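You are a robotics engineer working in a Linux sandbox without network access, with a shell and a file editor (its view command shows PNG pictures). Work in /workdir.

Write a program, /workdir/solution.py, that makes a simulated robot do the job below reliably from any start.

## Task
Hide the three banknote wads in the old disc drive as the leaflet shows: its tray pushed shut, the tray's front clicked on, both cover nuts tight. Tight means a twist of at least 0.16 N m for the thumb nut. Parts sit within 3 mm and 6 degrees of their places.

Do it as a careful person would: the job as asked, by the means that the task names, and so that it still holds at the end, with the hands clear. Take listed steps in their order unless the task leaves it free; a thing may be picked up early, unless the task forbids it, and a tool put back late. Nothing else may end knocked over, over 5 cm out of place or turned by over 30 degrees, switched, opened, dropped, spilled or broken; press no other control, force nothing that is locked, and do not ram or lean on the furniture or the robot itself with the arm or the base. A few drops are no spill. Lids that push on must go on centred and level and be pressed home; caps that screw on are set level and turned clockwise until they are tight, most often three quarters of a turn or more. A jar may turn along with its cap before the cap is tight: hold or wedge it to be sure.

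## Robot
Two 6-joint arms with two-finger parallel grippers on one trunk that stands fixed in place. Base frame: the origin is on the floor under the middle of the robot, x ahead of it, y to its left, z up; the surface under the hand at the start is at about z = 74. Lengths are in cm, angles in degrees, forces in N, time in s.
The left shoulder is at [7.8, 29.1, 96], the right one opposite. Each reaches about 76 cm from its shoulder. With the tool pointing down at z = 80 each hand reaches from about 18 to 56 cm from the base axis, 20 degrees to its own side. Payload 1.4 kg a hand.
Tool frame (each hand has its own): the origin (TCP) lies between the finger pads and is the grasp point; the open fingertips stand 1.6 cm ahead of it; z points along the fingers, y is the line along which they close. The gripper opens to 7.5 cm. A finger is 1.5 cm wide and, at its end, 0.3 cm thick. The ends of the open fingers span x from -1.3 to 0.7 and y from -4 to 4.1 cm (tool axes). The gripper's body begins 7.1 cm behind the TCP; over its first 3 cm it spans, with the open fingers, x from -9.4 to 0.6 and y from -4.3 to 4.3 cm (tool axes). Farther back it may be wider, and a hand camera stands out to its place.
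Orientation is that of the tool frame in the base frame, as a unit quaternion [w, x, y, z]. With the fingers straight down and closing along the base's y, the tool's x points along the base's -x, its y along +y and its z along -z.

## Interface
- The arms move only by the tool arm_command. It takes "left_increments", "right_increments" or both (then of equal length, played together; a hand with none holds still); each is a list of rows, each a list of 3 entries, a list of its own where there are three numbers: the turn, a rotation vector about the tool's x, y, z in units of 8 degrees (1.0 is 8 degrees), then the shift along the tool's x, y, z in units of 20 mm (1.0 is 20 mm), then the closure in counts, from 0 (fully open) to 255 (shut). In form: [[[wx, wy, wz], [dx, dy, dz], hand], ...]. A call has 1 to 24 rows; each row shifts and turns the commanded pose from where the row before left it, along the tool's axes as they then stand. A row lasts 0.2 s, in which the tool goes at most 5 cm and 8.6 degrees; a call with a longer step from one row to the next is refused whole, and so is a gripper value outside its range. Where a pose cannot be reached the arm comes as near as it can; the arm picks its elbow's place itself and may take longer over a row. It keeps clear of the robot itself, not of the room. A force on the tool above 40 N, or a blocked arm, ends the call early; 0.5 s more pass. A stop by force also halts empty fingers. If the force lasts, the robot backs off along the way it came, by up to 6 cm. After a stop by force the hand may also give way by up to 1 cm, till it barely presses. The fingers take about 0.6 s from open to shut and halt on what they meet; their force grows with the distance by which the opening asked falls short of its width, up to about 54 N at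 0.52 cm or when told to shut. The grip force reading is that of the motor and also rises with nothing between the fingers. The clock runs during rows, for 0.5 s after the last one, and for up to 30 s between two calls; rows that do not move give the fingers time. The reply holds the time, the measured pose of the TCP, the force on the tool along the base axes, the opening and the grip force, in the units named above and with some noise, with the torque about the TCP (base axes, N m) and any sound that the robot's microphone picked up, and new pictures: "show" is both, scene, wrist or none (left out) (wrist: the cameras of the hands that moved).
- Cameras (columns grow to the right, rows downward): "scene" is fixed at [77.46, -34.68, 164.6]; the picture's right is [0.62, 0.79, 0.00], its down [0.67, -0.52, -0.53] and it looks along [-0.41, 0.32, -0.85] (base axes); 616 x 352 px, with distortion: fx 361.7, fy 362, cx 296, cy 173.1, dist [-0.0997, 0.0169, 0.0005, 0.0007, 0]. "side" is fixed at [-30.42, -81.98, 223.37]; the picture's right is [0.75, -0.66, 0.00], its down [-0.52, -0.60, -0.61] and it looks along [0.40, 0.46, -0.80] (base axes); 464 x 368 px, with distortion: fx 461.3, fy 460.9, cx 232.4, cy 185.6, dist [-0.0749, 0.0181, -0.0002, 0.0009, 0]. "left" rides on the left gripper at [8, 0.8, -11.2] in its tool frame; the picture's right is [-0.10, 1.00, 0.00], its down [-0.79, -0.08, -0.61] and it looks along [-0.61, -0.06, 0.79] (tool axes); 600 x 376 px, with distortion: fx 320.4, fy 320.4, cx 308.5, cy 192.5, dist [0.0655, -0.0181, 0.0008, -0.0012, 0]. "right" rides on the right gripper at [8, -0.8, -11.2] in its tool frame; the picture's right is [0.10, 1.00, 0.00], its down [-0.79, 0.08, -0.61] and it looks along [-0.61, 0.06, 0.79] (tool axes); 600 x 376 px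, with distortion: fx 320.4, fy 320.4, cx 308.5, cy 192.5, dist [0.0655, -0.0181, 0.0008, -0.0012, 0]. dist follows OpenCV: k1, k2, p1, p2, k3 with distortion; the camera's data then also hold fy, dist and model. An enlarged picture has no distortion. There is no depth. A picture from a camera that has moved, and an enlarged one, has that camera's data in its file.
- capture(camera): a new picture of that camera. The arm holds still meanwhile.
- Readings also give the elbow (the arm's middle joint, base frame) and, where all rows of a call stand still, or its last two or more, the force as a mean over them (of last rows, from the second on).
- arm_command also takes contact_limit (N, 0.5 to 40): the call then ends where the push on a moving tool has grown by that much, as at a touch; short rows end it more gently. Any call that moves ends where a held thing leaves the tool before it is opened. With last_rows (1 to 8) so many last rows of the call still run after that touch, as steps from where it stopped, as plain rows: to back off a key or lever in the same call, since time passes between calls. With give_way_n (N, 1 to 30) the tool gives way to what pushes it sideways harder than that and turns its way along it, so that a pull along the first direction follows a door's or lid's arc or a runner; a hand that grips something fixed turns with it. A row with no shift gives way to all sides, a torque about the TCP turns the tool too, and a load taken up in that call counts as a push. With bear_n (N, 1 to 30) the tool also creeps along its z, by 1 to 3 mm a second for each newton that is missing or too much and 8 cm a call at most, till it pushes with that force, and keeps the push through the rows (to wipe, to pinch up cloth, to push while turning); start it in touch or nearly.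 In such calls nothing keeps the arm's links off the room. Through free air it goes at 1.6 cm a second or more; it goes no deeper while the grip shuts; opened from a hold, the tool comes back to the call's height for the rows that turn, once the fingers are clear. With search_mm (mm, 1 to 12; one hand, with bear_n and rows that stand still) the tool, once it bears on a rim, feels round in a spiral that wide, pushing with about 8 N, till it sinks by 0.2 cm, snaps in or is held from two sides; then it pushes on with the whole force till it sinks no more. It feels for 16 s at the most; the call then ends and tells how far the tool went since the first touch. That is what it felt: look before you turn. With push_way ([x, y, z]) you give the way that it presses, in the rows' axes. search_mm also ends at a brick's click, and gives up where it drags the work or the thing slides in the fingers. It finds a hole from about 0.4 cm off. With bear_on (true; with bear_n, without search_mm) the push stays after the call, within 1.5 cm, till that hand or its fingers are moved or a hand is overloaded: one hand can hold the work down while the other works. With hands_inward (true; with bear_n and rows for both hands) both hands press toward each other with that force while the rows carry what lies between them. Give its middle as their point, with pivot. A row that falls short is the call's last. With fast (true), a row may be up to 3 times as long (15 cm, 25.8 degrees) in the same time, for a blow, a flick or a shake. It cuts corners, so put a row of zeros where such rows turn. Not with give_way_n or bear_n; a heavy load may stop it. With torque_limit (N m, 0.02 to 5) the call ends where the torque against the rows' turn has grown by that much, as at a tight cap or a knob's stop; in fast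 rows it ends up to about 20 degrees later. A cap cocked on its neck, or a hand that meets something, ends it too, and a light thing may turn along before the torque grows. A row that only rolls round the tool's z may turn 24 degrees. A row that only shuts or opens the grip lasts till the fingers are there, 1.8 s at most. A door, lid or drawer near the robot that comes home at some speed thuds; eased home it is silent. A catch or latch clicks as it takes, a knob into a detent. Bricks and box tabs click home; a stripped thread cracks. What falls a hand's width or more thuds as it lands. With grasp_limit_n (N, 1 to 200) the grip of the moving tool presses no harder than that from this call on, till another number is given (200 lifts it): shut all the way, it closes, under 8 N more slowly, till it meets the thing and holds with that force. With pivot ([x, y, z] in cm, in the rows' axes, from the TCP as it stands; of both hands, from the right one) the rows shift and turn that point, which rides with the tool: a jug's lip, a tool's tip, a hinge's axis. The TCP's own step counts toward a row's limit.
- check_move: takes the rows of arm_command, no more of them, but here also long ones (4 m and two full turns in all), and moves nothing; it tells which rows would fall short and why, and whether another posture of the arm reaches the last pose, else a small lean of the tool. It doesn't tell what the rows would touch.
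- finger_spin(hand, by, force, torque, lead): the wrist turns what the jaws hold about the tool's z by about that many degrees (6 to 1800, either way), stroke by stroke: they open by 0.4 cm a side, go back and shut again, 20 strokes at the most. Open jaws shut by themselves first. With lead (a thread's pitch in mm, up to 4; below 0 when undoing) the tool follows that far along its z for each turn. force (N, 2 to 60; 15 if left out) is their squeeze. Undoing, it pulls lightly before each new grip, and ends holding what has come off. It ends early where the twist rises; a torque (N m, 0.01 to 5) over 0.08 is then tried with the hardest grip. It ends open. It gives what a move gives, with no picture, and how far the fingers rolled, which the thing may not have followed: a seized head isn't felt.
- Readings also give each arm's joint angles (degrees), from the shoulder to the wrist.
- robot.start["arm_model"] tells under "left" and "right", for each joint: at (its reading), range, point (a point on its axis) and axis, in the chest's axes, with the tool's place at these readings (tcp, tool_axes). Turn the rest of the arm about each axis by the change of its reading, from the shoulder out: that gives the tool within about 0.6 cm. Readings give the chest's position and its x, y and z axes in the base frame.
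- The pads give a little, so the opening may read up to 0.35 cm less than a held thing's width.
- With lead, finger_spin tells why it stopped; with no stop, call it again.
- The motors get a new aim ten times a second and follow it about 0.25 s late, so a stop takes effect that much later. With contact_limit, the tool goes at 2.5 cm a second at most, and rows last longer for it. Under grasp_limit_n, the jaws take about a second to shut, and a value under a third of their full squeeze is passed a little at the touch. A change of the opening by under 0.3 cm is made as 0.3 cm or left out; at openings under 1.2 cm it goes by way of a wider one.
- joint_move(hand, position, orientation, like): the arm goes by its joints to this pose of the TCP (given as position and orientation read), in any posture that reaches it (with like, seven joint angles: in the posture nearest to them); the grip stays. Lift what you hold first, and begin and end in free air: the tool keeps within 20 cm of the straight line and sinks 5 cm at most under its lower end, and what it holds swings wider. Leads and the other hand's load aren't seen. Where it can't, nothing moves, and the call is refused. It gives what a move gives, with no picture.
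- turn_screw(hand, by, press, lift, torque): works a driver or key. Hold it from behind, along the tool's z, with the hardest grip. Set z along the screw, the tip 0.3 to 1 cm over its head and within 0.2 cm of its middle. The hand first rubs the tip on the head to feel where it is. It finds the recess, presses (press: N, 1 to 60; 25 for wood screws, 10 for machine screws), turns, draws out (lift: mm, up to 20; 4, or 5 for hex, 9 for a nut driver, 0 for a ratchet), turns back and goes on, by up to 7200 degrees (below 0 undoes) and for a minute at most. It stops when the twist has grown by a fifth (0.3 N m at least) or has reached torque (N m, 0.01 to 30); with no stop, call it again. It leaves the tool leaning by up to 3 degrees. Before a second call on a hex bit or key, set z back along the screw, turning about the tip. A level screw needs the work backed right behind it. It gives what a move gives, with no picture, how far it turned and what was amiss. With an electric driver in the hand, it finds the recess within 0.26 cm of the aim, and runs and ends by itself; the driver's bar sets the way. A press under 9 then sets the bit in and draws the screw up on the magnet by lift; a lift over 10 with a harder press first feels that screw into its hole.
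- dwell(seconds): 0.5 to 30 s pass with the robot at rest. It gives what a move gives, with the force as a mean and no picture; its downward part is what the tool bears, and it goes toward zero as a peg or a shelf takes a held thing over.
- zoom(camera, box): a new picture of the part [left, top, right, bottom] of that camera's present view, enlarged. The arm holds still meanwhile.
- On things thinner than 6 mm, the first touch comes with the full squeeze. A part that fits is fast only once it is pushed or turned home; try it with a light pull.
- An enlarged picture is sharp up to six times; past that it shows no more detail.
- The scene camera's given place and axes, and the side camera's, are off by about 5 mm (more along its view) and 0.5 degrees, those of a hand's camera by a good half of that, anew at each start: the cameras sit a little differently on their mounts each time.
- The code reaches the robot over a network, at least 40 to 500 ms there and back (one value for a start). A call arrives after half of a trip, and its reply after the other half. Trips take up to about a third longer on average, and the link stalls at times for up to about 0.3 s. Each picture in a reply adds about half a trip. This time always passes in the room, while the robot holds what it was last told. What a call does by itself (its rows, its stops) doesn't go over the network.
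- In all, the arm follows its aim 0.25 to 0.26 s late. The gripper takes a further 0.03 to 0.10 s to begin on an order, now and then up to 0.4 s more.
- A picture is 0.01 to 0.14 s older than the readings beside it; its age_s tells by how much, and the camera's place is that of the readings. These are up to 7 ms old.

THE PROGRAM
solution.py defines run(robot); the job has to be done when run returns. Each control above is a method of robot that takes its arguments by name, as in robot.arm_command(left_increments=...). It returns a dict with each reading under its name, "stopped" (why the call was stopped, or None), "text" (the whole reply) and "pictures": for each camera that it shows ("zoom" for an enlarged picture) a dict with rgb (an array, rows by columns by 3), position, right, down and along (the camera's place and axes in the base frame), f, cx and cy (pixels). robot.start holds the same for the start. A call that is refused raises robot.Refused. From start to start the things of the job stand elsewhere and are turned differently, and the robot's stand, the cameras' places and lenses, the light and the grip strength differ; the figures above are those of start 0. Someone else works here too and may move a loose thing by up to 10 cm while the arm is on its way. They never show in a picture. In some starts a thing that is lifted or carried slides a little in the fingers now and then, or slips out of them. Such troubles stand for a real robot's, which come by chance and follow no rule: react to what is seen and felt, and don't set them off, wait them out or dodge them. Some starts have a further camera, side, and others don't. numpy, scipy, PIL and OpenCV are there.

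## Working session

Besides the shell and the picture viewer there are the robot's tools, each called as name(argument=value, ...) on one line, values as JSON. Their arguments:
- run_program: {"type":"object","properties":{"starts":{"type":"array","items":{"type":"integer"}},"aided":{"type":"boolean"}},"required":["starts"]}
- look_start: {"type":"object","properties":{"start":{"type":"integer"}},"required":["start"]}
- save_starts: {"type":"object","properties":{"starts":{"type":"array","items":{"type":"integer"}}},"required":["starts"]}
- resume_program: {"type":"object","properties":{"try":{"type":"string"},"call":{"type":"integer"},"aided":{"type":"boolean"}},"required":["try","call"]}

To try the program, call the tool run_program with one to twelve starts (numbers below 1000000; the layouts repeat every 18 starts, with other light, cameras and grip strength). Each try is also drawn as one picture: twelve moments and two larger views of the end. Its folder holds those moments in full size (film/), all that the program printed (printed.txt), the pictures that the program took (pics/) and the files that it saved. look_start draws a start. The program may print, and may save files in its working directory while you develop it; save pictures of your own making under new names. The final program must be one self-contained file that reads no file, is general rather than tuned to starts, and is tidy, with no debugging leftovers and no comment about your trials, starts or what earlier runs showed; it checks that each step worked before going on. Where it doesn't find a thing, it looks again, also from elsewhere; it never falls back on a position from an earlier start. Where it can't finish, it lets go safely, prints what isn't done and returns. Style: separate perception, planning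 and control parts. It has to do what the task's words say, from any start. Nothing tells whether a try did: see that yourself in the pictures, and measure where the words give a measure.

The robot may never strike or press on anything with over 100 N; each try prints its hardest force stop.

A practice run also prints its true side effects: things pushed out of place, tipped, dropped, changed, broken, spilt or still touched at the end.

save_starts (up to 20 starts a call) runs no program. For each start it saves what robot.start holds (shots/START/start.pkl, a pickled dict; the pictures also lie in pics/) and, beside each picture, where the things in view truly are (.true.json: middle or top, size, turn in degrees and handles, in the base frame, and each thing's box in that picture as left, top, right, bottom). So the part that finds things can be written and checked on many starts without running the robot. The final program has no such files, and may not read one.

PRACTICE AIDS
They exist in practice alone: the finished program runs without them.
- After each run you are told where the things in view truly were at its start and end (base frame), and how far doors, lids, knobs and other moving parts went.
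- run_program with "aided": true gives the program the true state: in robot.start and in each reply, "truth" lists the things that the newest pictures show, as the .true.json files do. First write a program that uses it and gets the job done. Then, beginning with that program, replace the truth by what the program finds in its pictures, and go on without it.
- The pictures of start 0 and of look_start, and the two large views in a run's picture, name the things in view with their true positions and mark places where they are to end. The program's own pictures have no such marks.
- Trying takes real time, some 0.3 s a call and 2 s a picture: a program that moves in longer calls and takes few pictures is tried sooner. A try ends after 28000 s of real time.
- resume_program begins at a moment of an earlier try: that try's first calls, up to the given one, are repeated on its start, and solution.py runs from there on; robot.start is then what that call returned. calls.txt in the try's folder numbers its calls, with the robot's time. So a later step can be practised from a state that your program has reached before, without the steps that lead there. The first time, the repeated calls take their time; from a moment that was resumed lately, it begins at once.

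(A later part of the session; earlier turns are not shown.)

```bash
cd /workdir && cat exp/debug.py mk.sh build.sh show.py path.py orth.py dev.py ed.py; ls runs runs/016_start0 | head -60
```

```text
import pickle as _pickle, traceback as _tb, base64 as _b64, time as _time
np.set_printoptions(suppress=True, precision=2, linewidth=200)
LOG, _D = [], {'depth': 0, 'rec': None, 'job': None, 'base': 0, 'check': {}}
class _Recorder:
    def __init__(self, robot): self._r = robot; self.start = robot.start; self.Refused = robot.Refused; self.calls = []
    def __getattr__(self, name):
        def call(**kw):
            r = getattr(self._r, name)(**kw); self.calls.append((name, kw, r))
            if r.get('stopped'): _say('STOPPED', r['stopped'])
            if 'sound' in r['text'].lower() or r.get('sound'): _say('SOUND', r.get('sound'), [l for l in r['text'].split('\n') if 'sound' in l.lower()])
            return r
        return call
def _n(): return _D['base'] + len(_D['rec'].calls)
def _say(*a): print('%4d' % _n(), '  ' * _D['depth'], *a)
def _fmt(x):
    if isinstance(x, Part): return x.name
    if isinstance(x, Arm): return x.name
    if isinstance(x, Grasp): return f'<{x.arm.name} p{x.pitch} h{yaw_of(x.tool):.0f} w{x.width}>'
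    if isinstance(x, np.ndarray) and x.shape == (4, 4): return f'[{x[0,3]:.2f} {x[1,3]:.2f} {x[2,3]:.2f} y{yaw_of(x):.1f} t{tilt_of(x):.1f}]'
    if isinstance(x, (float, np.floating)): return f'{x:.2f}'
    if isinstance(x, (tuple, list)): return '(' + ' '.join(map(_fmt, x[:6])) + ')'
    if isinstance(x, np.ndarray) and x.size > 12: return '..'
    if isinstance(x, np.ndarray): return str(x).replace('\n', '')
    if isinstance(x, (View, Scene)): return type(x).__name__
    return str(x)
def _trace(cls, name, before=True, extra=None):
    f = getattr(cls, name, None) if cls else globals().get(name)
    if f is None: return
    def g(*a, **k):
        args = ' '.join(_fmt(x) for x in (a[1:] if cls else a)); n0 = _n()
        if before: _say(name, args)
        _D['depth'] += 1
        try: r = f(*a, **k)
        finally: _D['depth'] -= 1
        if not before or r is not None: _say(name, '' if before else args, '->', _fmt(r), f'({_n() - n0})', extra(*a) if extra else '')
        return r
    if cls: setattr(cls, name, g)
    else: globals()[name] = g
for _name in [k for k, v in vars(Job).items() if callable(v) and not isinstance(v, staticmethod) and k not in ('__init__', 'steps', 'look', 'load', 'travel', 'park', 'spot', 'persist', 'view_round')]: _trace(Job, _name)
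_off = lambda arm, T, *a: offset_between(arm.tool, T)
for _name in ('settle', 'lower', 'push'): _trace(Arm, _name, False, _off)
_trace(Arm, 'shut', False, lambda arm, *a: (arm.opening, arm.reply[arm.name + '_grip_force']))
_trace(Planner, 'transfer', False); _trace(Planner, 'roll', False); _trace(Planner, 'stroke', False); _trace(None, 'find', False, lambda v, p, *a: (_fmt(p.pose), p.tone)); _trace(None, 'find_tray', False)
_look = Eye.look
_note = Eye._note
def _note2(self, part, body):
    _note(self, part, body)
    if body.seen: _D['notes'].append((self.scene.parts.index(part), body.pose, body.held, body.match, body.seen))
Eye._note = _note2
def _look2(self, picture):
    _D['notes'] = []; before = self.arm.tool; ok = _look(self, picture); v = self.view
    txt = ' '.join(f"{self.scene.parts[i].name.split()[-1]}{'*' * h}:{m:.2f}/{s:.0f}" + (_fmt(v.carrier @ T if h else T) if h or self.scene.parts[i] is _D.get('part') else '') for i, T, h, m, s in _D['notes'])
    _say('look', self.arm.name, f'{self.match:.2f}' + '' if ok else 'FAILED %.2f' % self.match, offset_between(before, v.carrier), txt)
    LOG.append(dict(n=_n(), k=len(_D['rec'].calls) - 1, arm=self.arm.name, carrier=v.carrier, mount=self.mount, opening=self.arm.opening, notes=_D['notes'], tray=self.scene.tray_out, ok=ok, joints=self.arm.joints, aim=self.arm.aim))
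    return ok
Eye.look = _look2
_pick = Job.pick
def _pick2(self, part, *a): _D['part'] = part; return _pick(self, part, *a)
Job.pick = _pick2
_send = Arm.send
def _send2(self, aims, *a, **k):
    r = _send(self, aims, *a, **k); _D.setdefault('path', []).append((_n(), self.name, self.tool, self.joints, self.aim, self.opening)); return r
Arm.send = _send2
def _state(job):
    return dict(n=_n(), start=_D['start'], world=job.world, parked=[a.name for a in job.parked], tray=job.scene.tray_out, stands=[b.pose for b in job.scene.stands],
                arms=[dict(f=(a.filter.state, a.filter.doubt, a.filter.last), mount=job.eyes[a].mount, v={k: v for k, v in vars(a).items() if k not in ('robot', 'kinematics', 'filter', 'reply')}) for a in job.arms],
                parts=[{k: getattr(p, k) for k in ('pose', 'doubt', 'tone', 'seen', 'missed')} for p in job.scene.parts])
_init, _steps = Job.__init__, Job.steps
def _init2(self, robot):
    S = globals().get('RESUME')
    if S is None:
        _D['start'] = {k: v for k, v in dict(robot.start).items() if k not in ('pictures', 'text', 'truth')}
        return _init(self, robot)
    S = _pickle.loads(_b64.b64decode(S)); _D['base'] = S['n']; robot.start = _D['start'] = S['start']; _D['skip'] = S['step']
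    self.scene = Scene(make_parts()); self.world = S['world']; self.scene.tray_out = S['tray']; self.robot = robot
    self.arms = [Arm(robot, n, self.world) for n in ('left', 'right')]; self.eyes = {}
    for a, s in zip(self.arms, S['arms']):
        a.filter.state, a.filter.doubt, a.filter.last = s['f']; vars(a).update(s['v'])
        e = self.eyes[a] = Eye.__new__(Eye); e.arm, e.scene, e.mount, e.view, e.match = a, self.scene, s['mount'], None, 0.0
    for p, s in zip(self.scene.parts, S['parts']): vars(p).update(s)
    self.scene.stands = [Body(sh, T) for sh, T in zip((CARD, SLIM_WAD), S['stands'])]
    self.planner = Planner(self.arms, self.scene); self.parked = {a for a in self.arms if a.name in S['parked']}
def _steps2(self):
    def wrapped(k, name, f):
        def g():
            _D['check'][k] = dict(_state(self), step=k); print('=====', k, name, 'call', _n(), 'cpu %.0f' % _time.process_time()); f()
        return name, g
    return [wrapped(k, *s) for k, s in enumerate(_steps(self)) if _D.get('skip', 0) <= k <= globals().get('LAST', 99) and k not in globals().get('SKIP', ())]
Job.__init__, Job.steps = _init2, _steps2
_inner_run = run
def run(robot):
    rec = _D['rec'] = _Recorder(robot)
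    try: _inner_run(rec)
    except Exception: print(_tb.format_exc())
    print('===== end', _n(), 'cpu %.0f' % _time.process_time())
    _pickle.dump(dict(start=dict(robot.start), calls=rec.calls, log=LOG, check=_D['check'], path=_D.get('path'), base=_D['base']), open('rec.pkl', 'wb'))
#!/bin/bash
# mk.sh [-r run_dir step] ['python text'] : debug build, optionally resuming at a step of an earlier run
cd /workdir; : > v/extra.py
if [ "$1" = -r ]; then python3 - $2 $3 <<'PY'
import pickle,sys,base64
S=pickle.load(open(f'runs/{sys.argv[1]}/rec.pkl','rb'))['check'][int(sys.argv[2])]
open('v/extra.py','w').write('\nRESUME = %r\n'%base64.b64encode(pickle.dumps(S)));print('resume at call',S['n'])
PY
shift 3; fi
echo "$1" >> v/extra.py
./build.sh $EXP v/extra.py exp/debug.py
#!/bin/bash
# build.sh [experiment files]: solution.py = src + extra files
cd /workdir && cat src/*.py "$@" > solution.py && python3 -c "import ast;ast.parse(open('solution.py').read())" && wc -l solution.py
# show.py run [call numbers of looks...] : overlay sheet v/a.png
from dev import *
import argparse
ap=argparse.ArgumentParser();ap.add_argument('run');ap.add_argument('n',nargs='*',type=int);ap.add_argument('-s',type=float,default=1);ap.add_argument('-c',type=int,default=3);ap.add_argument('-b',nargs=4,type=int);ap.add_argument('-p',action='store_true')
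A=ap.parse_args()
R=pickle.load(open(f'runs/{A.run}/rec.pkl','rb'));ims=[];names=[];P=make_parts()
for L in R['log']:
    if L['n'] not in A.n: continue
    pic=(R['calls'][L['k']][2] if L['k']>=0 else R['start'])['pictures'][L['arm']]
    v=View(pic,L['carrier'],L['mount']);v.hide_gripper(L['opening']);S=Scene([]);S.tray_out=L['tray']
    im=overlay(v,[] if A.p else S.fixed()+[Body(P[i].shape,T,held=h) for i,T,h,m,s in L['notes']],s=A.s,mask=not A.p)
    if A.b: b=(np.array(A.b)*A.s).astype(int);im=im[b[1]:b[3],b[0]:b[2]]
    ims.append(im);names.append(L['n'])
sheet(ims,min(A.c,len(ims)),names=names)
from dev import *
R=pickle.load(open(f'runs/{sys.argv[1]}/rec.pkl','rb'));a,b=int(sys.argv[2]),int(sys.argv[3])
for n,name,T,q,aim,op in R['path']:
    if a<=n<=b:
        r=R['calls'][n-R['base']-1][2]
        print(n,name[0],T[:3,3],turn_vector(T[:3,:3]@DOWN.T),'lag',aim-q,'q',q.round(1),op,r[name+'_contact_force'],r[name+'_wrist_torque'],r[name+'_grip_force'])
from dev import *
def view_of(R,n):
    L=[L for L in R['log'] if L['n']==n][-1]
    pic=(R['calls'][L['k']][2] if L['k']>=0 else R['start'])['pictures'][L['arm']]
    v=View(pic,L['carrier'],L['mount']);v.hide_gripper(L['opening']);return v,L
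def ortho(v,b,z,xr,yr,s=50,g=.6):
    X,Y=np.meshgrid(np.arange(*xr,1/s),np.arange(*yr,1/s),indexing='ij')
    px=v.pixels(apply(v.to_camera(b),np.stack([X,Y,X*0+z],-1))).astype(np.float32)
    im=bright(np.clip(cv2.remap(v.rgb,px,None,cv2.INTER_CUBIC),0,255),g)
    for x in range(int(xr[0]),int(xr[1])+1):
        cv2.putText(im,str(x),(0,int((x-xr[0])*s)+4),0,.4,(255,255,0))
        for y in range(int(yr[0]),int(yr[1])+1): cv2.circle(im,(int((y-yr[0])*s),int((x-xr[0])*s)),1,(255,0,0),-1)
    for y in range(int(yr[0]),int(yr[1])+1): cv2.putText(im,str(y),(int((y-yr[0])*s)-4,10),0,.4,(255,255,0))
    return im
def load(run): return pickle.load(open(f'runs/{run}/rec.pkl','rb'))
import glob,pickle,time,json,sys
for _f in sorted(glob.glob('/workdir/src/*.py')): exec(compile(open(_f).read(),_f,'exec'))
from vw import sheet,bright
np.set_printoptions(suppress=True,precision=2,linewidth=220)
def start(s): return pickle.load(open(f'/workdir/shots/{s}/start.pkl','rb'))
def read_pose(r,h):
    q=r[h+'_orientation'];return pose(r[h+'_position'],Rotation.from_quat([*q[1:],q[0]]).as_matrix())
def overlay(view,bodies,others=(),s=1,mask=True):
    im=(255*(np.clip(view.rgb,0,255)/255)**.6)
    if mask: im[view.usable==0]*=np.array([1,.8,.8])
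    im=cv2.resize(im.astype(np.uint8),None,fx=s,fy=s,interpolation=cv2.INTER_CUBIC)
    scene=[b for b in (*bodies,*others) if b.shape is not None]
    for b in bodies:
        e=b.edges(view,scene)
        px,n,w=e.in_picture(view);t,_,f=e.search(view,1.5)
        for a,b_,c,ww in zip(px,t,f,w):
            ok=c>.3*ww and np.linalg.norm(a-b_)<1.2
            cv2.circle(im,tuple(np.round(((a+.5)*s-.5)*8).astype(int)),7,(0,255,0) if ok else (255,0,0),-1,cv2.LINE_AA,3)
    return im
def truth(s):
    T={}
    for f in glob.glob(f'/workdir/shots/{s}/pics/*.true.json'):
        for t in json.load(open(f))['things']: T[(t['name'],tuple(t['centre']))]=t
    return list(T.values())
def edit(p,*pairs):
    s=open(p).read()
    for a,b in pairs:
        assert s.count(a)==1,(p,a,s.count(a))
        s=s.replace(a,b)
    open(p,'w').write(s)
def cut(p,a,b,new):
    s=open(p).read();assert s.count(a)==1,(p,a,s.count(a));i=s.index(a);j=s.index(b,i+1) if b else len(s)
    open(p,'w').write(s[:i]+new+s[j:])
runs:
002_start1
003_start0
004_start0
005_start0
006_start0
007_start1
007_start12
008_start2
009_start7
010_start0
010_start12
010_start5
011_start0
012_start0
013_start0
015_start12
016_start0
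016_start12

runs/016_start0:
calls.txt
film
film.png
pics
printed.txt
rec.pkl
solution.py
```

```bash
cd /workdir && grep -n "===== 6" runs/016_start0/printed.txt | head; awk '/===== 6/{f=1} f' runs/016_start0/printed.txt | cut -c1-230 | head -120
```

```text
137:===== 6 tray front clicked on call 236 cpu 51
211:===== 6 tray front clicked on call 327 cpu 62
===== 6 tray front clicked on call 236 cpu 51
 236  click_on tray front
 236    fetch tray front
 236      stand_up tray front
 236        inspect tray front
 236          view_from .. [-26.89  -0.84  18.62]
 240            look left 0.81 [-0.05  0.17 -0.17  0.34  0.24  0.17] card:0.60/9 wad:0.62/4[0.04 -3.09 2.96 y0.0 t0.2] front:0.92/82 cover:0.87/13 nut:0.87/36
 240          view_from  -> View (4) 
[ 8.1  18.73 51.76 34.85 30.   19.12  3.51 23.2 ] [0.58 0.63 0.95 0.78 0.86 0.65 0.48 0.83]
 240          view_from .. [-2.26  4.64 18.62]
 243            look left 0.84 [ 0.01 -0.09 -0.06  0.49 -0.44 -0.4 ] wad:0.74/14[0.02 -3.08 2.97 y-0.0 t0.2] front:0.79/77 nut:0.56/6 nut:0.80/29
 243          view_from  -> View (3) 
[ 0.78 27.85 89.09 66.29 47.1  28.87  4.23 22.81] [0.38 0.59 0.79 0.74 0.62 0.57 0.46 0.45]
 243        roll tray front -> (<right p0 h45 w1.52> [-3.00 -15.00 0.95 y-80.0 t27.0]) (0) 
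 243        pick tray front <right p0 h45 w1.52>
 249          look right 0.82 [ 0.03 -0.14 -0.08 -0.33  0.08  0.07] card:0.88/18 wad:0.93/38 front:0.94/72[-14.58 1.71 0.61 y12.4 t90.0] cover:0.81/9
 251          look right 0.70 [-0.07 -0.01 -0.03 -0.09  0.07  0.14] card:0.44/9 wad:0.90/22 front:0.59/92[-14.56 1.71 0.61 y12.4 t90.0]
 254          settle [-13.42 -3.47 3.90 y102.4 t180.0] 0.15 -> True (2) [ 0.    0.1   0.06 -0.25 -0.1  -0.23]
 256          look right 0.76 [ 0.07 -0.06 -0.   -0.11 -0.08 -0.05] card:0.53/4 wad:0.86/17 front:0.90/58[-14.55 1.71 0.61 y12.4 t90.0]
 256          settle [-13.42 -3.47 2.10 y102.4 t180.0] 0.09 2.00 -> True (0) [ 0.02  0.05 -0.1  -0.13  0.23  0.02]
 257          shut 25 -> None (1) (1.54, 20.6)
 259          look right 0.75 [-0.02  0.05 -0.01  0.08  0.    0.02] card:0.66/15 wad:0.91/26 front*:0.86/50[-14.67 1.55 2.79 y12.0 t89.4]
 259        pick  -> True (16) 
 259        set_down tray front [-3.00 -15.00 0.95 y-80.0 t27.0] [ 0.43 -2.46  0.  ]
 262          look right 0.61 [ 0.11 -0.01 -0.02 -0.01 -0.38  0.12] card:0.12/6 wad:0.73/15 front*:0.75/49[-2.85 -15.27 2.68 y-79.8 t27.4] cover:0.59/4 nut:0.77/43 nut:0.63/80
 269          lower [-8.07 -17.29 1.49 y10.3 t117.3] 0 0.50 -> 0.11 (6) [ 0.04  0.04 -0.11 -0.22 -0.51 -0.14]
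 269          release tray front [ 0.43 -2.46  0.  ]
 272        inspect tray front
 272          view_from .. [-5.21 -2.46 18.78]
 276            look right 0.69 [-0.08 -0.04  0.02 -0.06  0.19 -0.06] wad:0.89/36 front:0.47/50[-3.09 -14.51 0.53 y-80.3 t0.3] nut:0.39/51 nut:0.82/35
 276          view_from  -> View (4) 
[ -2.72 -12.96  28.24  22.22   7.67  -0.96  -7.43   1.9 ] [0.41 0.33 0.72 0.66 0.55 0.44 0.38 0.48]
 276          view_from .. [ -0.96 -27.33  18.78]
 279            look right 0.73 [-0.   -0.07  0.02 -0.18  0.01 -0.07] wad:0.89/22 front:0.51/81[-3.09 -14.43 0.62 y-80.6 t0.3] nut:0.66/11 nut:0.79/44
 279          view_from  -> View (3) 
[ 6.73  9.58 81.63 68.1  19.13 27.12 12.85 17.17] [0.54 0.8  0.94 0.88 0.57 0.8  0.77 0.6 ]
 279        roll tray front -> (<right p0 h45 w1.52> [-1.00 -17.00 0.95 y-100.0 t27.0]) (0) 
 279        pick tray front <right p0 h45 w1.52>
 282          look right 0.68 [ 0.01 -0.04  0.03 -0.05 -0.01 -0.02] card:0.10/13 wad:0.78/9 front:0.65/72[-3.08 -14.39 0.60 y-80.8 t90.0] nut:0.87/44 nut:0.83/38
 284          look right 0.71 [ 0.01 -0.07  0.   -0.12  0.01 -0.02] front:0.64/69[-3.08 -14.38 0.61 y-80.8 t90.0] nut:0.80/68 nut:0.77/58
 286          settle [-8.32 -15.23 3.89 y9.2 t180.0] 0.15 -> True (1) [-0.07  0.06  0.1  -0.05 -0.07  0.16]
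 288          look right 0.69 [-0.04  0.   -0.01 -0.05  0.06  0.12] front:0.63/57[-3.09 -14.40 0.60 y-80.8 t90.0] nut:0.80/71 nut:0.74/69
 290          settle [-8.33 -15.24 2.09 y9.2 t180.0] 0.09 2.00 -> True (2) [ 0.01  0.01  0.07  0.21 -0.34  0.  ]
 291          shut 25 -> None (1) (1.57, 21.1)
 293          look right 0.75 [-0.01  0.02  0.    0.02  0.04 -0.02] wad:0.87/20 front*:0.72/49[-3.03 -14.46 2.86 y-80.7 t90.0] nut:0.83/66 nut:0.78/54
 293        pick  -> True (14) 
 293        set_down tray front [-1.00 -17.00 0.95 y-100.0 t27.0] [-0.43 -2.46  0.  ]
 295          look right 0.47 [-0.    0.01 -0.    0.02 -0.06  0.03] card:0.00/11 wad:0.82/33 front*:0.86/49[-1.33 -17.19 2.59 y-100.4 t27.7] cover:0.09/0 nut:0.60/84
 302          lower [-6.39 -17.38 1.46 y-10.6 t117.1] 0 0.50 -> 0.08 (6) [ 0.02 -0.03 -0.08 -0.44  0.12 -0.33]
 302          release tray front [-0.43 -2.46  0.  ]
 305        inspect tray front
 305          view_from .. [ -2.99 -29.32  18.78]
 308            look right 0.67 [ 0.02 -0.09  0.04  0.01  0.04 -0.2 ] card:0.19/2 wad:0.92/29 front:0.47/101[-0.88 -16.60 0.96 y-99.5 t0.2] nut:0.77/37 nut:0.77/53
 308          view_from  -> View (3) 
[ 3.7  22.07 51.62 39.13  3.16 22.47 15.51 22.63] [0.49 0.8  0.94 0.83 0.48 0.75 0.7  0.68]
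 308          view_from .. [ 1.22 -4.44 18.78]
 311            look right 0.69 [ 0.16  0.02  0.07  0.19 -0.35 -0.12] front:0.36/50[-0.91 -16.33 0.68 y-99.0 t0.9] nut:0.77/35
 311          view_from  -> View (3) 
[-7.73  5.88 67.53 51.64 -3.17 19.68  1.43 23.07] [0.28 0.3  0.6  0.56 0.37 0.42 0.32 0.46]
 311        roll tray front -> (<right p0 h45 w1.52> [3.00 -19.00 0.95 y-140.0 t27.0]) (0) 
 311        pick tray front <right p0 h45 w1.52>
 313          look right 0.67 [ 0.05 -0.    0.01 -0.03 -0.12 -0.01] wad:0.88/21 front:0.65/38[-0.88 -16.25 0.60 y-99.7 t90.0]
 315          look right 0.63 [-0.01  0.03 -0.   -0.   -0.01  0.08] wad:0.31/1 front:0.65/44[-0.89 -16.25 0.60 y-99.7 t90.0]
 316          settle [4.34 -17.14 3.89 y-9.7 t180.0] 0.15 -> True (0) [ 0.12 -0.02  0.13  0.06 -0.4   0.  ]
 318          look right 0.63 [ 0.03 -0.    0.03  0.01 -0.06 -0.01] front:0.66/46[-0.90 -16.25 0.60 y-99.6 t90.0]
 319          settle [4.32 -17.14 2.09 y-9.6 t180.0] 0.09 2.00 -> True (1) [ 0.06  0.    0.04  0.17 -0.36 -0.18]
 320          shut 25 -> None (1) (1.57, 20.7)
 322          look right 0.64 [ 0.02 -0.02 -0.02 -0.03 -0.04 -0.03] wad:0.31/1 front*:0.72/41[-0.90 -16.30 2.72 y-99.6 t89.9]
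 322        pick  -> True (11) 
 322        set_down tray front [3.00 -19.00 0.95 y-140.0 t27.0] [-1.92 -1.61  0.  ]
 325          look right FAILED 0.00 [0. 0. 0. 0. 0. 0.] 
Starting over: the drive is not seen where it should be
 325  regroup 
 327    look right 0.79 [ 0.02 -0.    0.03 -0.01 -0.08  0.  ] front*:0.91/41[2.95 -19.00 10.29 y-140.2 t27.3]
===== 6 tray front clicked on call 327 cpu 62
 327  click_on tray front
 327    fetch tray front
 327      set_down tray front None
Traceback (most recent call last):
  File "solution.py", line 1929, in run
    try: _inner_run(rec)
         ~~~~~~~~~~^^^^^
  File "solution.py", line 1829, in run
    job.persist(steps_left[0][1])
    ~~~~~~~~~~~^^^^^^^^^^^^^^^^^^
  File "solution.py", line 1471, in persist
    return step()
  File "solution.py", line 1922, in g
    _D['check'][k] = dict(_state(self), step=k); print('=====', k, name, 'call', _n(), 'cpu %.0f' % _time.process_time()); f()
                                                                                                                           ~^^
  File "solution.py", line 1462, in <lambda>
    ("tray front clicked on", lambda: self.click_on(front)),
                                      ~~~~~~~~~~~~~^^^^^^^
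  File "solution.py", line 1869, in g
    try: r = f(*a, **k)
             ~^^^^^^^^^
  File "solution.py", line 1756, in click_on
    place, arm = self.fetch(front), front.holder
                 ~~~~~~~~~~^^^^^^^
  File "solution.py", line 1869, in g
    try: r = f(*a, **k)
             ~^^^^^^^^^
  File "solution.py", line 1639, in fetch
    self.set_down(part, self.planner.place_aside(part))
    ~~~~~~~~~~~~~^^^^^^^^^^^^^^^^^^^^^^^^^^^^^^^^^^^^^^
  File "solution.py", line 1869, in g
    try: r = f(*a, **k)
             ~^^^^^^^^^
  File "solution.py", line 1626, in set_down
    self.travel(arm, raised(place, 2) @ inverse(part.pose))
                     ~~~~~~^^^^^^^^^^
  File "solution.py", line 67, in raised
    return shifted(T, UP * by)
  File "solution.py", line 63, in shifted
    return pose(by) @ T
           ~~~~~~~~~^~~
ValueError: matmul: Input operand 1 does not have enough dimensions (has 0, gufunc core with signature (n?,k),(k,m?)->(n?,m?) requires 1)

===== end 327 cpu 62
```

View /workdir/v/a.png

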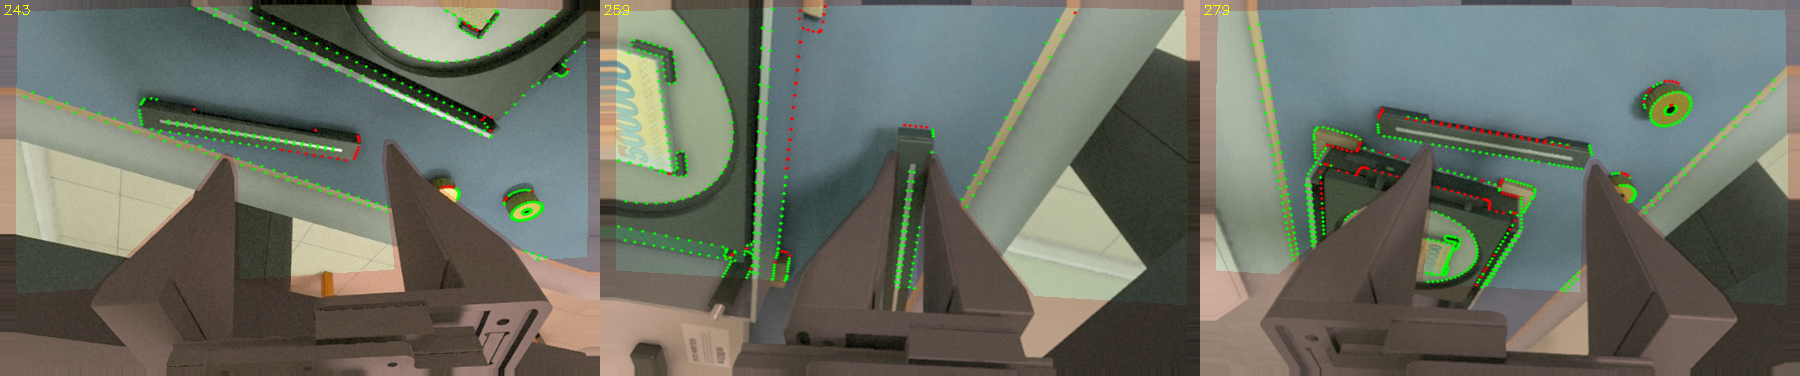

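```bash
cd /workdir && awk '/===== 6/{f=1} f' runs/016_start12/printed.txt | cut -c1-200 | head -90
```

```text
===== 6 tray front clicked on call 257 cpu 52
 257  click_on tray front
 257    fetch tray front
 257      stand_up tray front
 257        inspect tray front
 257          view_from .. [-26.78   0.06  18.78]
 260            look right 0.80 [-0.16 -0.11 -0.11 -0.26  0.37  0.04] card:0.54/11 wad:0.91/23[-0.06 -3.12 2.94 y0.0 t0.1] front:0.83/81 cover:0.92/32 nut:0.81/40 nut:0.56/12
 260          view_from  -> View (3) 
[42.76  8.69  5.39 13.1  13.33 19.84 25.01 30.  ] [0.88 0.59 0.5  0.58 0.6  0.72 0.87 0.75]
 260          view_from .. [-1.55  0.04 18.78]
 265            look left 0.77 [ 1.14 -0.06 -0.13  0.13 -0.43 -0.43] front:0.59/48 nut:0.69/29 nut:0.80/33
 265          view_from  -> View (5) 
[57.9  16.24  3.71  3.63 37.73 28.25 17.97 50.99] [0.69 0.52 0.43 0.36 0.76 0.53 0.38 0.78]
 265          view_from .. [-30.44   0.07  15.56]
 269            look right 0.68 [-0.08 -0.04 -0.07 -0.15  0.1   0.13] card:0.50/11 wad:0.78/37[-0.05 -3.12 2.95 y0.0 t0.2] front:0.91/81 cover:0.95/51 nut:0.77/38 nut:0.58/12
 269          view_from  -> View (4) 
[109.58  29.69  -3.83  14.24  46.08  51.53  48.13  86.24] [0.94 0.65 0.38 0.55 0.58 0.82 0.9  0.78]
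 269          view_from .. [-7.84  0.04 21.83]
 272            look right 0.63 [-0.02 -0.08 -0.09 -0.18  0.03  0.12] front:0.44/54 nut:0.42/46
 272          view_from  -> View (3) 
[109.88  36.38  -8.23   5.4   55.55  47.33  52.16  89.47] [0.45 0.55 0.41 0.37 0.57 0.41 0.51 0.5 ]
Starting over: the tray front is not seen where it was
 272  regroup 
 274    look right 0.68 [ 0.01  0.01 -0.   -0.01 -0.05  0.1 ] nut:0.40/41 nut:0.26/5
===== 6 tray front clicked on call 274 cpu 55
 274  click_on tray front
 274    fetch tray front
 274      recover tray front
 274        view_from [[-18.47 -13.02   0.  ] [-18.47  12.98   0.  ] [ -9.8  -13.02   0.  ] [ -9.8   12.98   0.  ]] [-23.79  -0.02  24.14] None
 277          look right 0.81 [-0.02 -0.06  0.   -0.15  0.01  0.06] card:0.60/26 wad:0.95/48[-0.06 -3.12 2.95 y0.1 t0.3] cover:0.93/51 nut:0.81/37 nut:0.80/36
 277        view_from  -> View (3) 
 277        find (View) tray front Scene (-14.14 -0.02) (14 21) 5.50 -> True (0) ('[-14.17 -0.10 0.76 y-179.9 t0.0]', array([ 0.07, -0.38], dtype=float32))
 277      stand_up tray front
 277        inspect tray front
 277          view_from .. [-26.79  -0.12  18.79]
 279            look right 0.81 [-0.06 -0.03 -0.04 -0.1   0.15  0.05] card:0.54/11 wad:0.91/23[-0.06 -3.13 2.95 y0.1 t0.3] front:0.88/101 cover:0.92/34 nut:0.77/40 nut:0.56/13
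 279          view_from  -> View (2) 
[43.78  9.08  3.53 11.56 12.22 18.85 25.59 29.77] [0.88 0.6  0.48 0.56 0.58 0.71 0.87 0.74]
 279          view_from .. [-1.55 -0.09 18.79]
 283            look left 0.77 [ 0.02 -0.03  0.02  0.03  0.05 -0.03] front:0.59/51 nut:0.59/35 nut:0.82/35
 283          view_from  -> View (4) 
[59.3  14.31  0.84  5.01 38.94 27.83 16.14 48.74] [0.68 0.5  0.43 0.39 0.78 0.54 0.36 0.74]
 283      transfer tray front -> (<right p0 h-90 w1.2> [3.00 -21.00 0.76 y180.0 t0.0] False) (0) 
 283      pick tray front <right p0 h-90 w1.2>
 288        look right 0.72 [-0.04 -0.05 -0.01 -0.15 -0.13  0.23] card:0.89/23 wad:0.93/28 front:0.44/56[-14.16 0.05 0.76 y179.9 t0.0] cover:0.75/7
 288        find (View) tray front Scene [-14.11  -0.04] 12 5.50 -> True (0) ('[-14.00 0.34 0.60 y179.6 t90.0]', array([ 0.07, -0.38], dtype=float32))
 288      pick  -> False (5) 
 288      stand_up tray front
 288        inspect tray front
 288          view_from .. [-26.61   0.43  18.63]
 292            look left 0.68 [ 0.35  0.08 -0.05  0.28 -0.57 -0.31] card:0.62/6 wad:0.78/19 front:0.47/93[-13.66 0.21 0.62 y-179.6 t90.0] cover:0.77/27 nut:0.79/38 nut:0.67/22
 292          view_from  -> View (4) 
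[46.83 10.56  0.96 12.23 17.88 20.76 26.33 35.81] [0.89 0.61 0.46 0.56 0.63 0.71 0.86 0.78]
 292          view_from .. [-1.38  0.26 18.63]
 295            look left 0.72 [ 0.05 -0.19  0.04 -0.23 -0.31 -0.59] front:0.43/82[-13.73 0.18 0.67 y-179.5 t90.0] nut:0.63/36 nut:0.82/35
 295          view_from  -> View (3) 
[61.53 13.49 -2.89  1.58 42.76 25.37 15.46 53.95] [0.67 0.48 0.41 0.35 0.76 0.5  0.35 0.73]
 295          view_from .. [-30.28   0.45  15.4 ]
 298            look left 0.67 [ 0.11  0.14 -0.14  0.72  0.22 -0.44] card:0.38/14 wad:0.59/38 front:0.34/60[-13.69 0.18 0.58 y-179.6 t90.0] cover:0.90/47 nut:0.79/36 nut:0.71/18
 298          view_from  -> View (3) 
[112.13  26.75  -6.53  14.45  51.08  49.14  45.14  88.29] [0.93 0.65 0.42 0.57 0.58 0.83 0.91 0.77]
 298          view_from .. [-7.68  0.3  21.67]
 302            look right 0.61 [-0.    0.03 -0.05 -0.02 -0.08  0.15] front:0.54/82[-13.85 0.16 0.74 y-179.3 t90.0] nut:0.40/46
 302          view_from  -> View (4) 
[116.12  32.41 -11.49   8.71  61.89  44.64  45.73  94.  ] [0.51 0.53 0.4  0.4  0.58 0.41 0.46 0.53]
 302      transfer tray front -> (<right p0 h-90 w1.2> [3.00 -21.00 0.76 y180.0 t0.0] False) (0) 
 302      pick tray front <right p0 h-90 w1.2>
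 304        look right 0.71 [ 0.03 -0.06  0.01 -0.16 -0.12  0.08] card:0.91/26 wad:0.91/29 front:0.41/53[-13.75 0.13 0.76 y-180.0 t0.0] cover:0.60/11
 304        find (View) tray front Scene [-13.91   0.16] 12 5.50 -> True (0) ('[-13.85 0.03 1.12 y1.1 t15.4]', array([ 0.07, -0.38], dtype=float32))
 304      pick  -> False (2) 
 304      stand_up tray front
 304        inspect tray front
 304          view_from .. [-26.46  -0.21  19.15]
 306            look right 0.78 [-0.1  -0.03  0.01 -0.09  0.2   0.07] card:0.53/14 wad:0.92/28 front:0.67/35[-13.88 0.11 0.55 y0.4 t17.3] cover:0.86/20 nut:0.77/40 nut:0.55/13
 306          view_from  -> View (2) 
[10.91 46.21 13.67  2.01 21.92 17.94 33.95 27.1 ] [0.62 0.88 0.58 0.47 0.73 0.63 0.77 0.87]
 306          view_from .. [-1.23  0.26 19.15]
 310            look left 0.68 [ 0.12 -0.02 -0.   -0.02 -0.21 -0.21] front:0.22/90[-13.74 0.10 0.36 y2.4 t18.5] nut:0.62/35 nut:0.82/34
 310          view_from  -> View (4) 
[18.71 61.72  9.08 -0.64 31.98 45.78 54.2  20.58] [0.52 0.68 0.41 0.43 0.55 0.8  0.76 0.39]
 310          view_from .. [-30.12  -0.28  15.92]
 314            look left 0.69 [ 0.08  0.1  -0.12  0.38  0.2  -0.21] card:0.39/16 wad:0.55/4 front:0.79/32[-13.83 0.11 0.45 y0.6 t17.6] cover:0.57/10 nut:0.54/12
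 314          view_from  -> View (4) 
[ 34.35 115.91  25.25   6.12  58.77  56.91  92.26  52.92] [0.68 0.95 0.6  0.51 0.86 0.62 0.8  0.94]
 314          view_from .. [-7.53  0.14 22.2 ]
 318            look right 0.59 [ 0.06 -0.1  -0.03 -0.15 -0.11 -0.17] front:0.41/104[-13.99 0.06 0.59 y0.7 t17.1] nut:0.40/45
 318          view_from  -> View (4) 
[ 40.92 116.53  16.39  -3.1   50.42  65.51  97.63  54.97] [0.55 0.46 0.37 0.36 0.38 0.56 0.53 0.48]
Starting over: the tray front is not seen where it was
 318  regroup 
```

```bash
cd /workdir && export OMP_NUM_THREADS=1 && python3 show.py 016_start12 260 265 272 288 -s 1.6 -c 2
```

```text
(no output)
```

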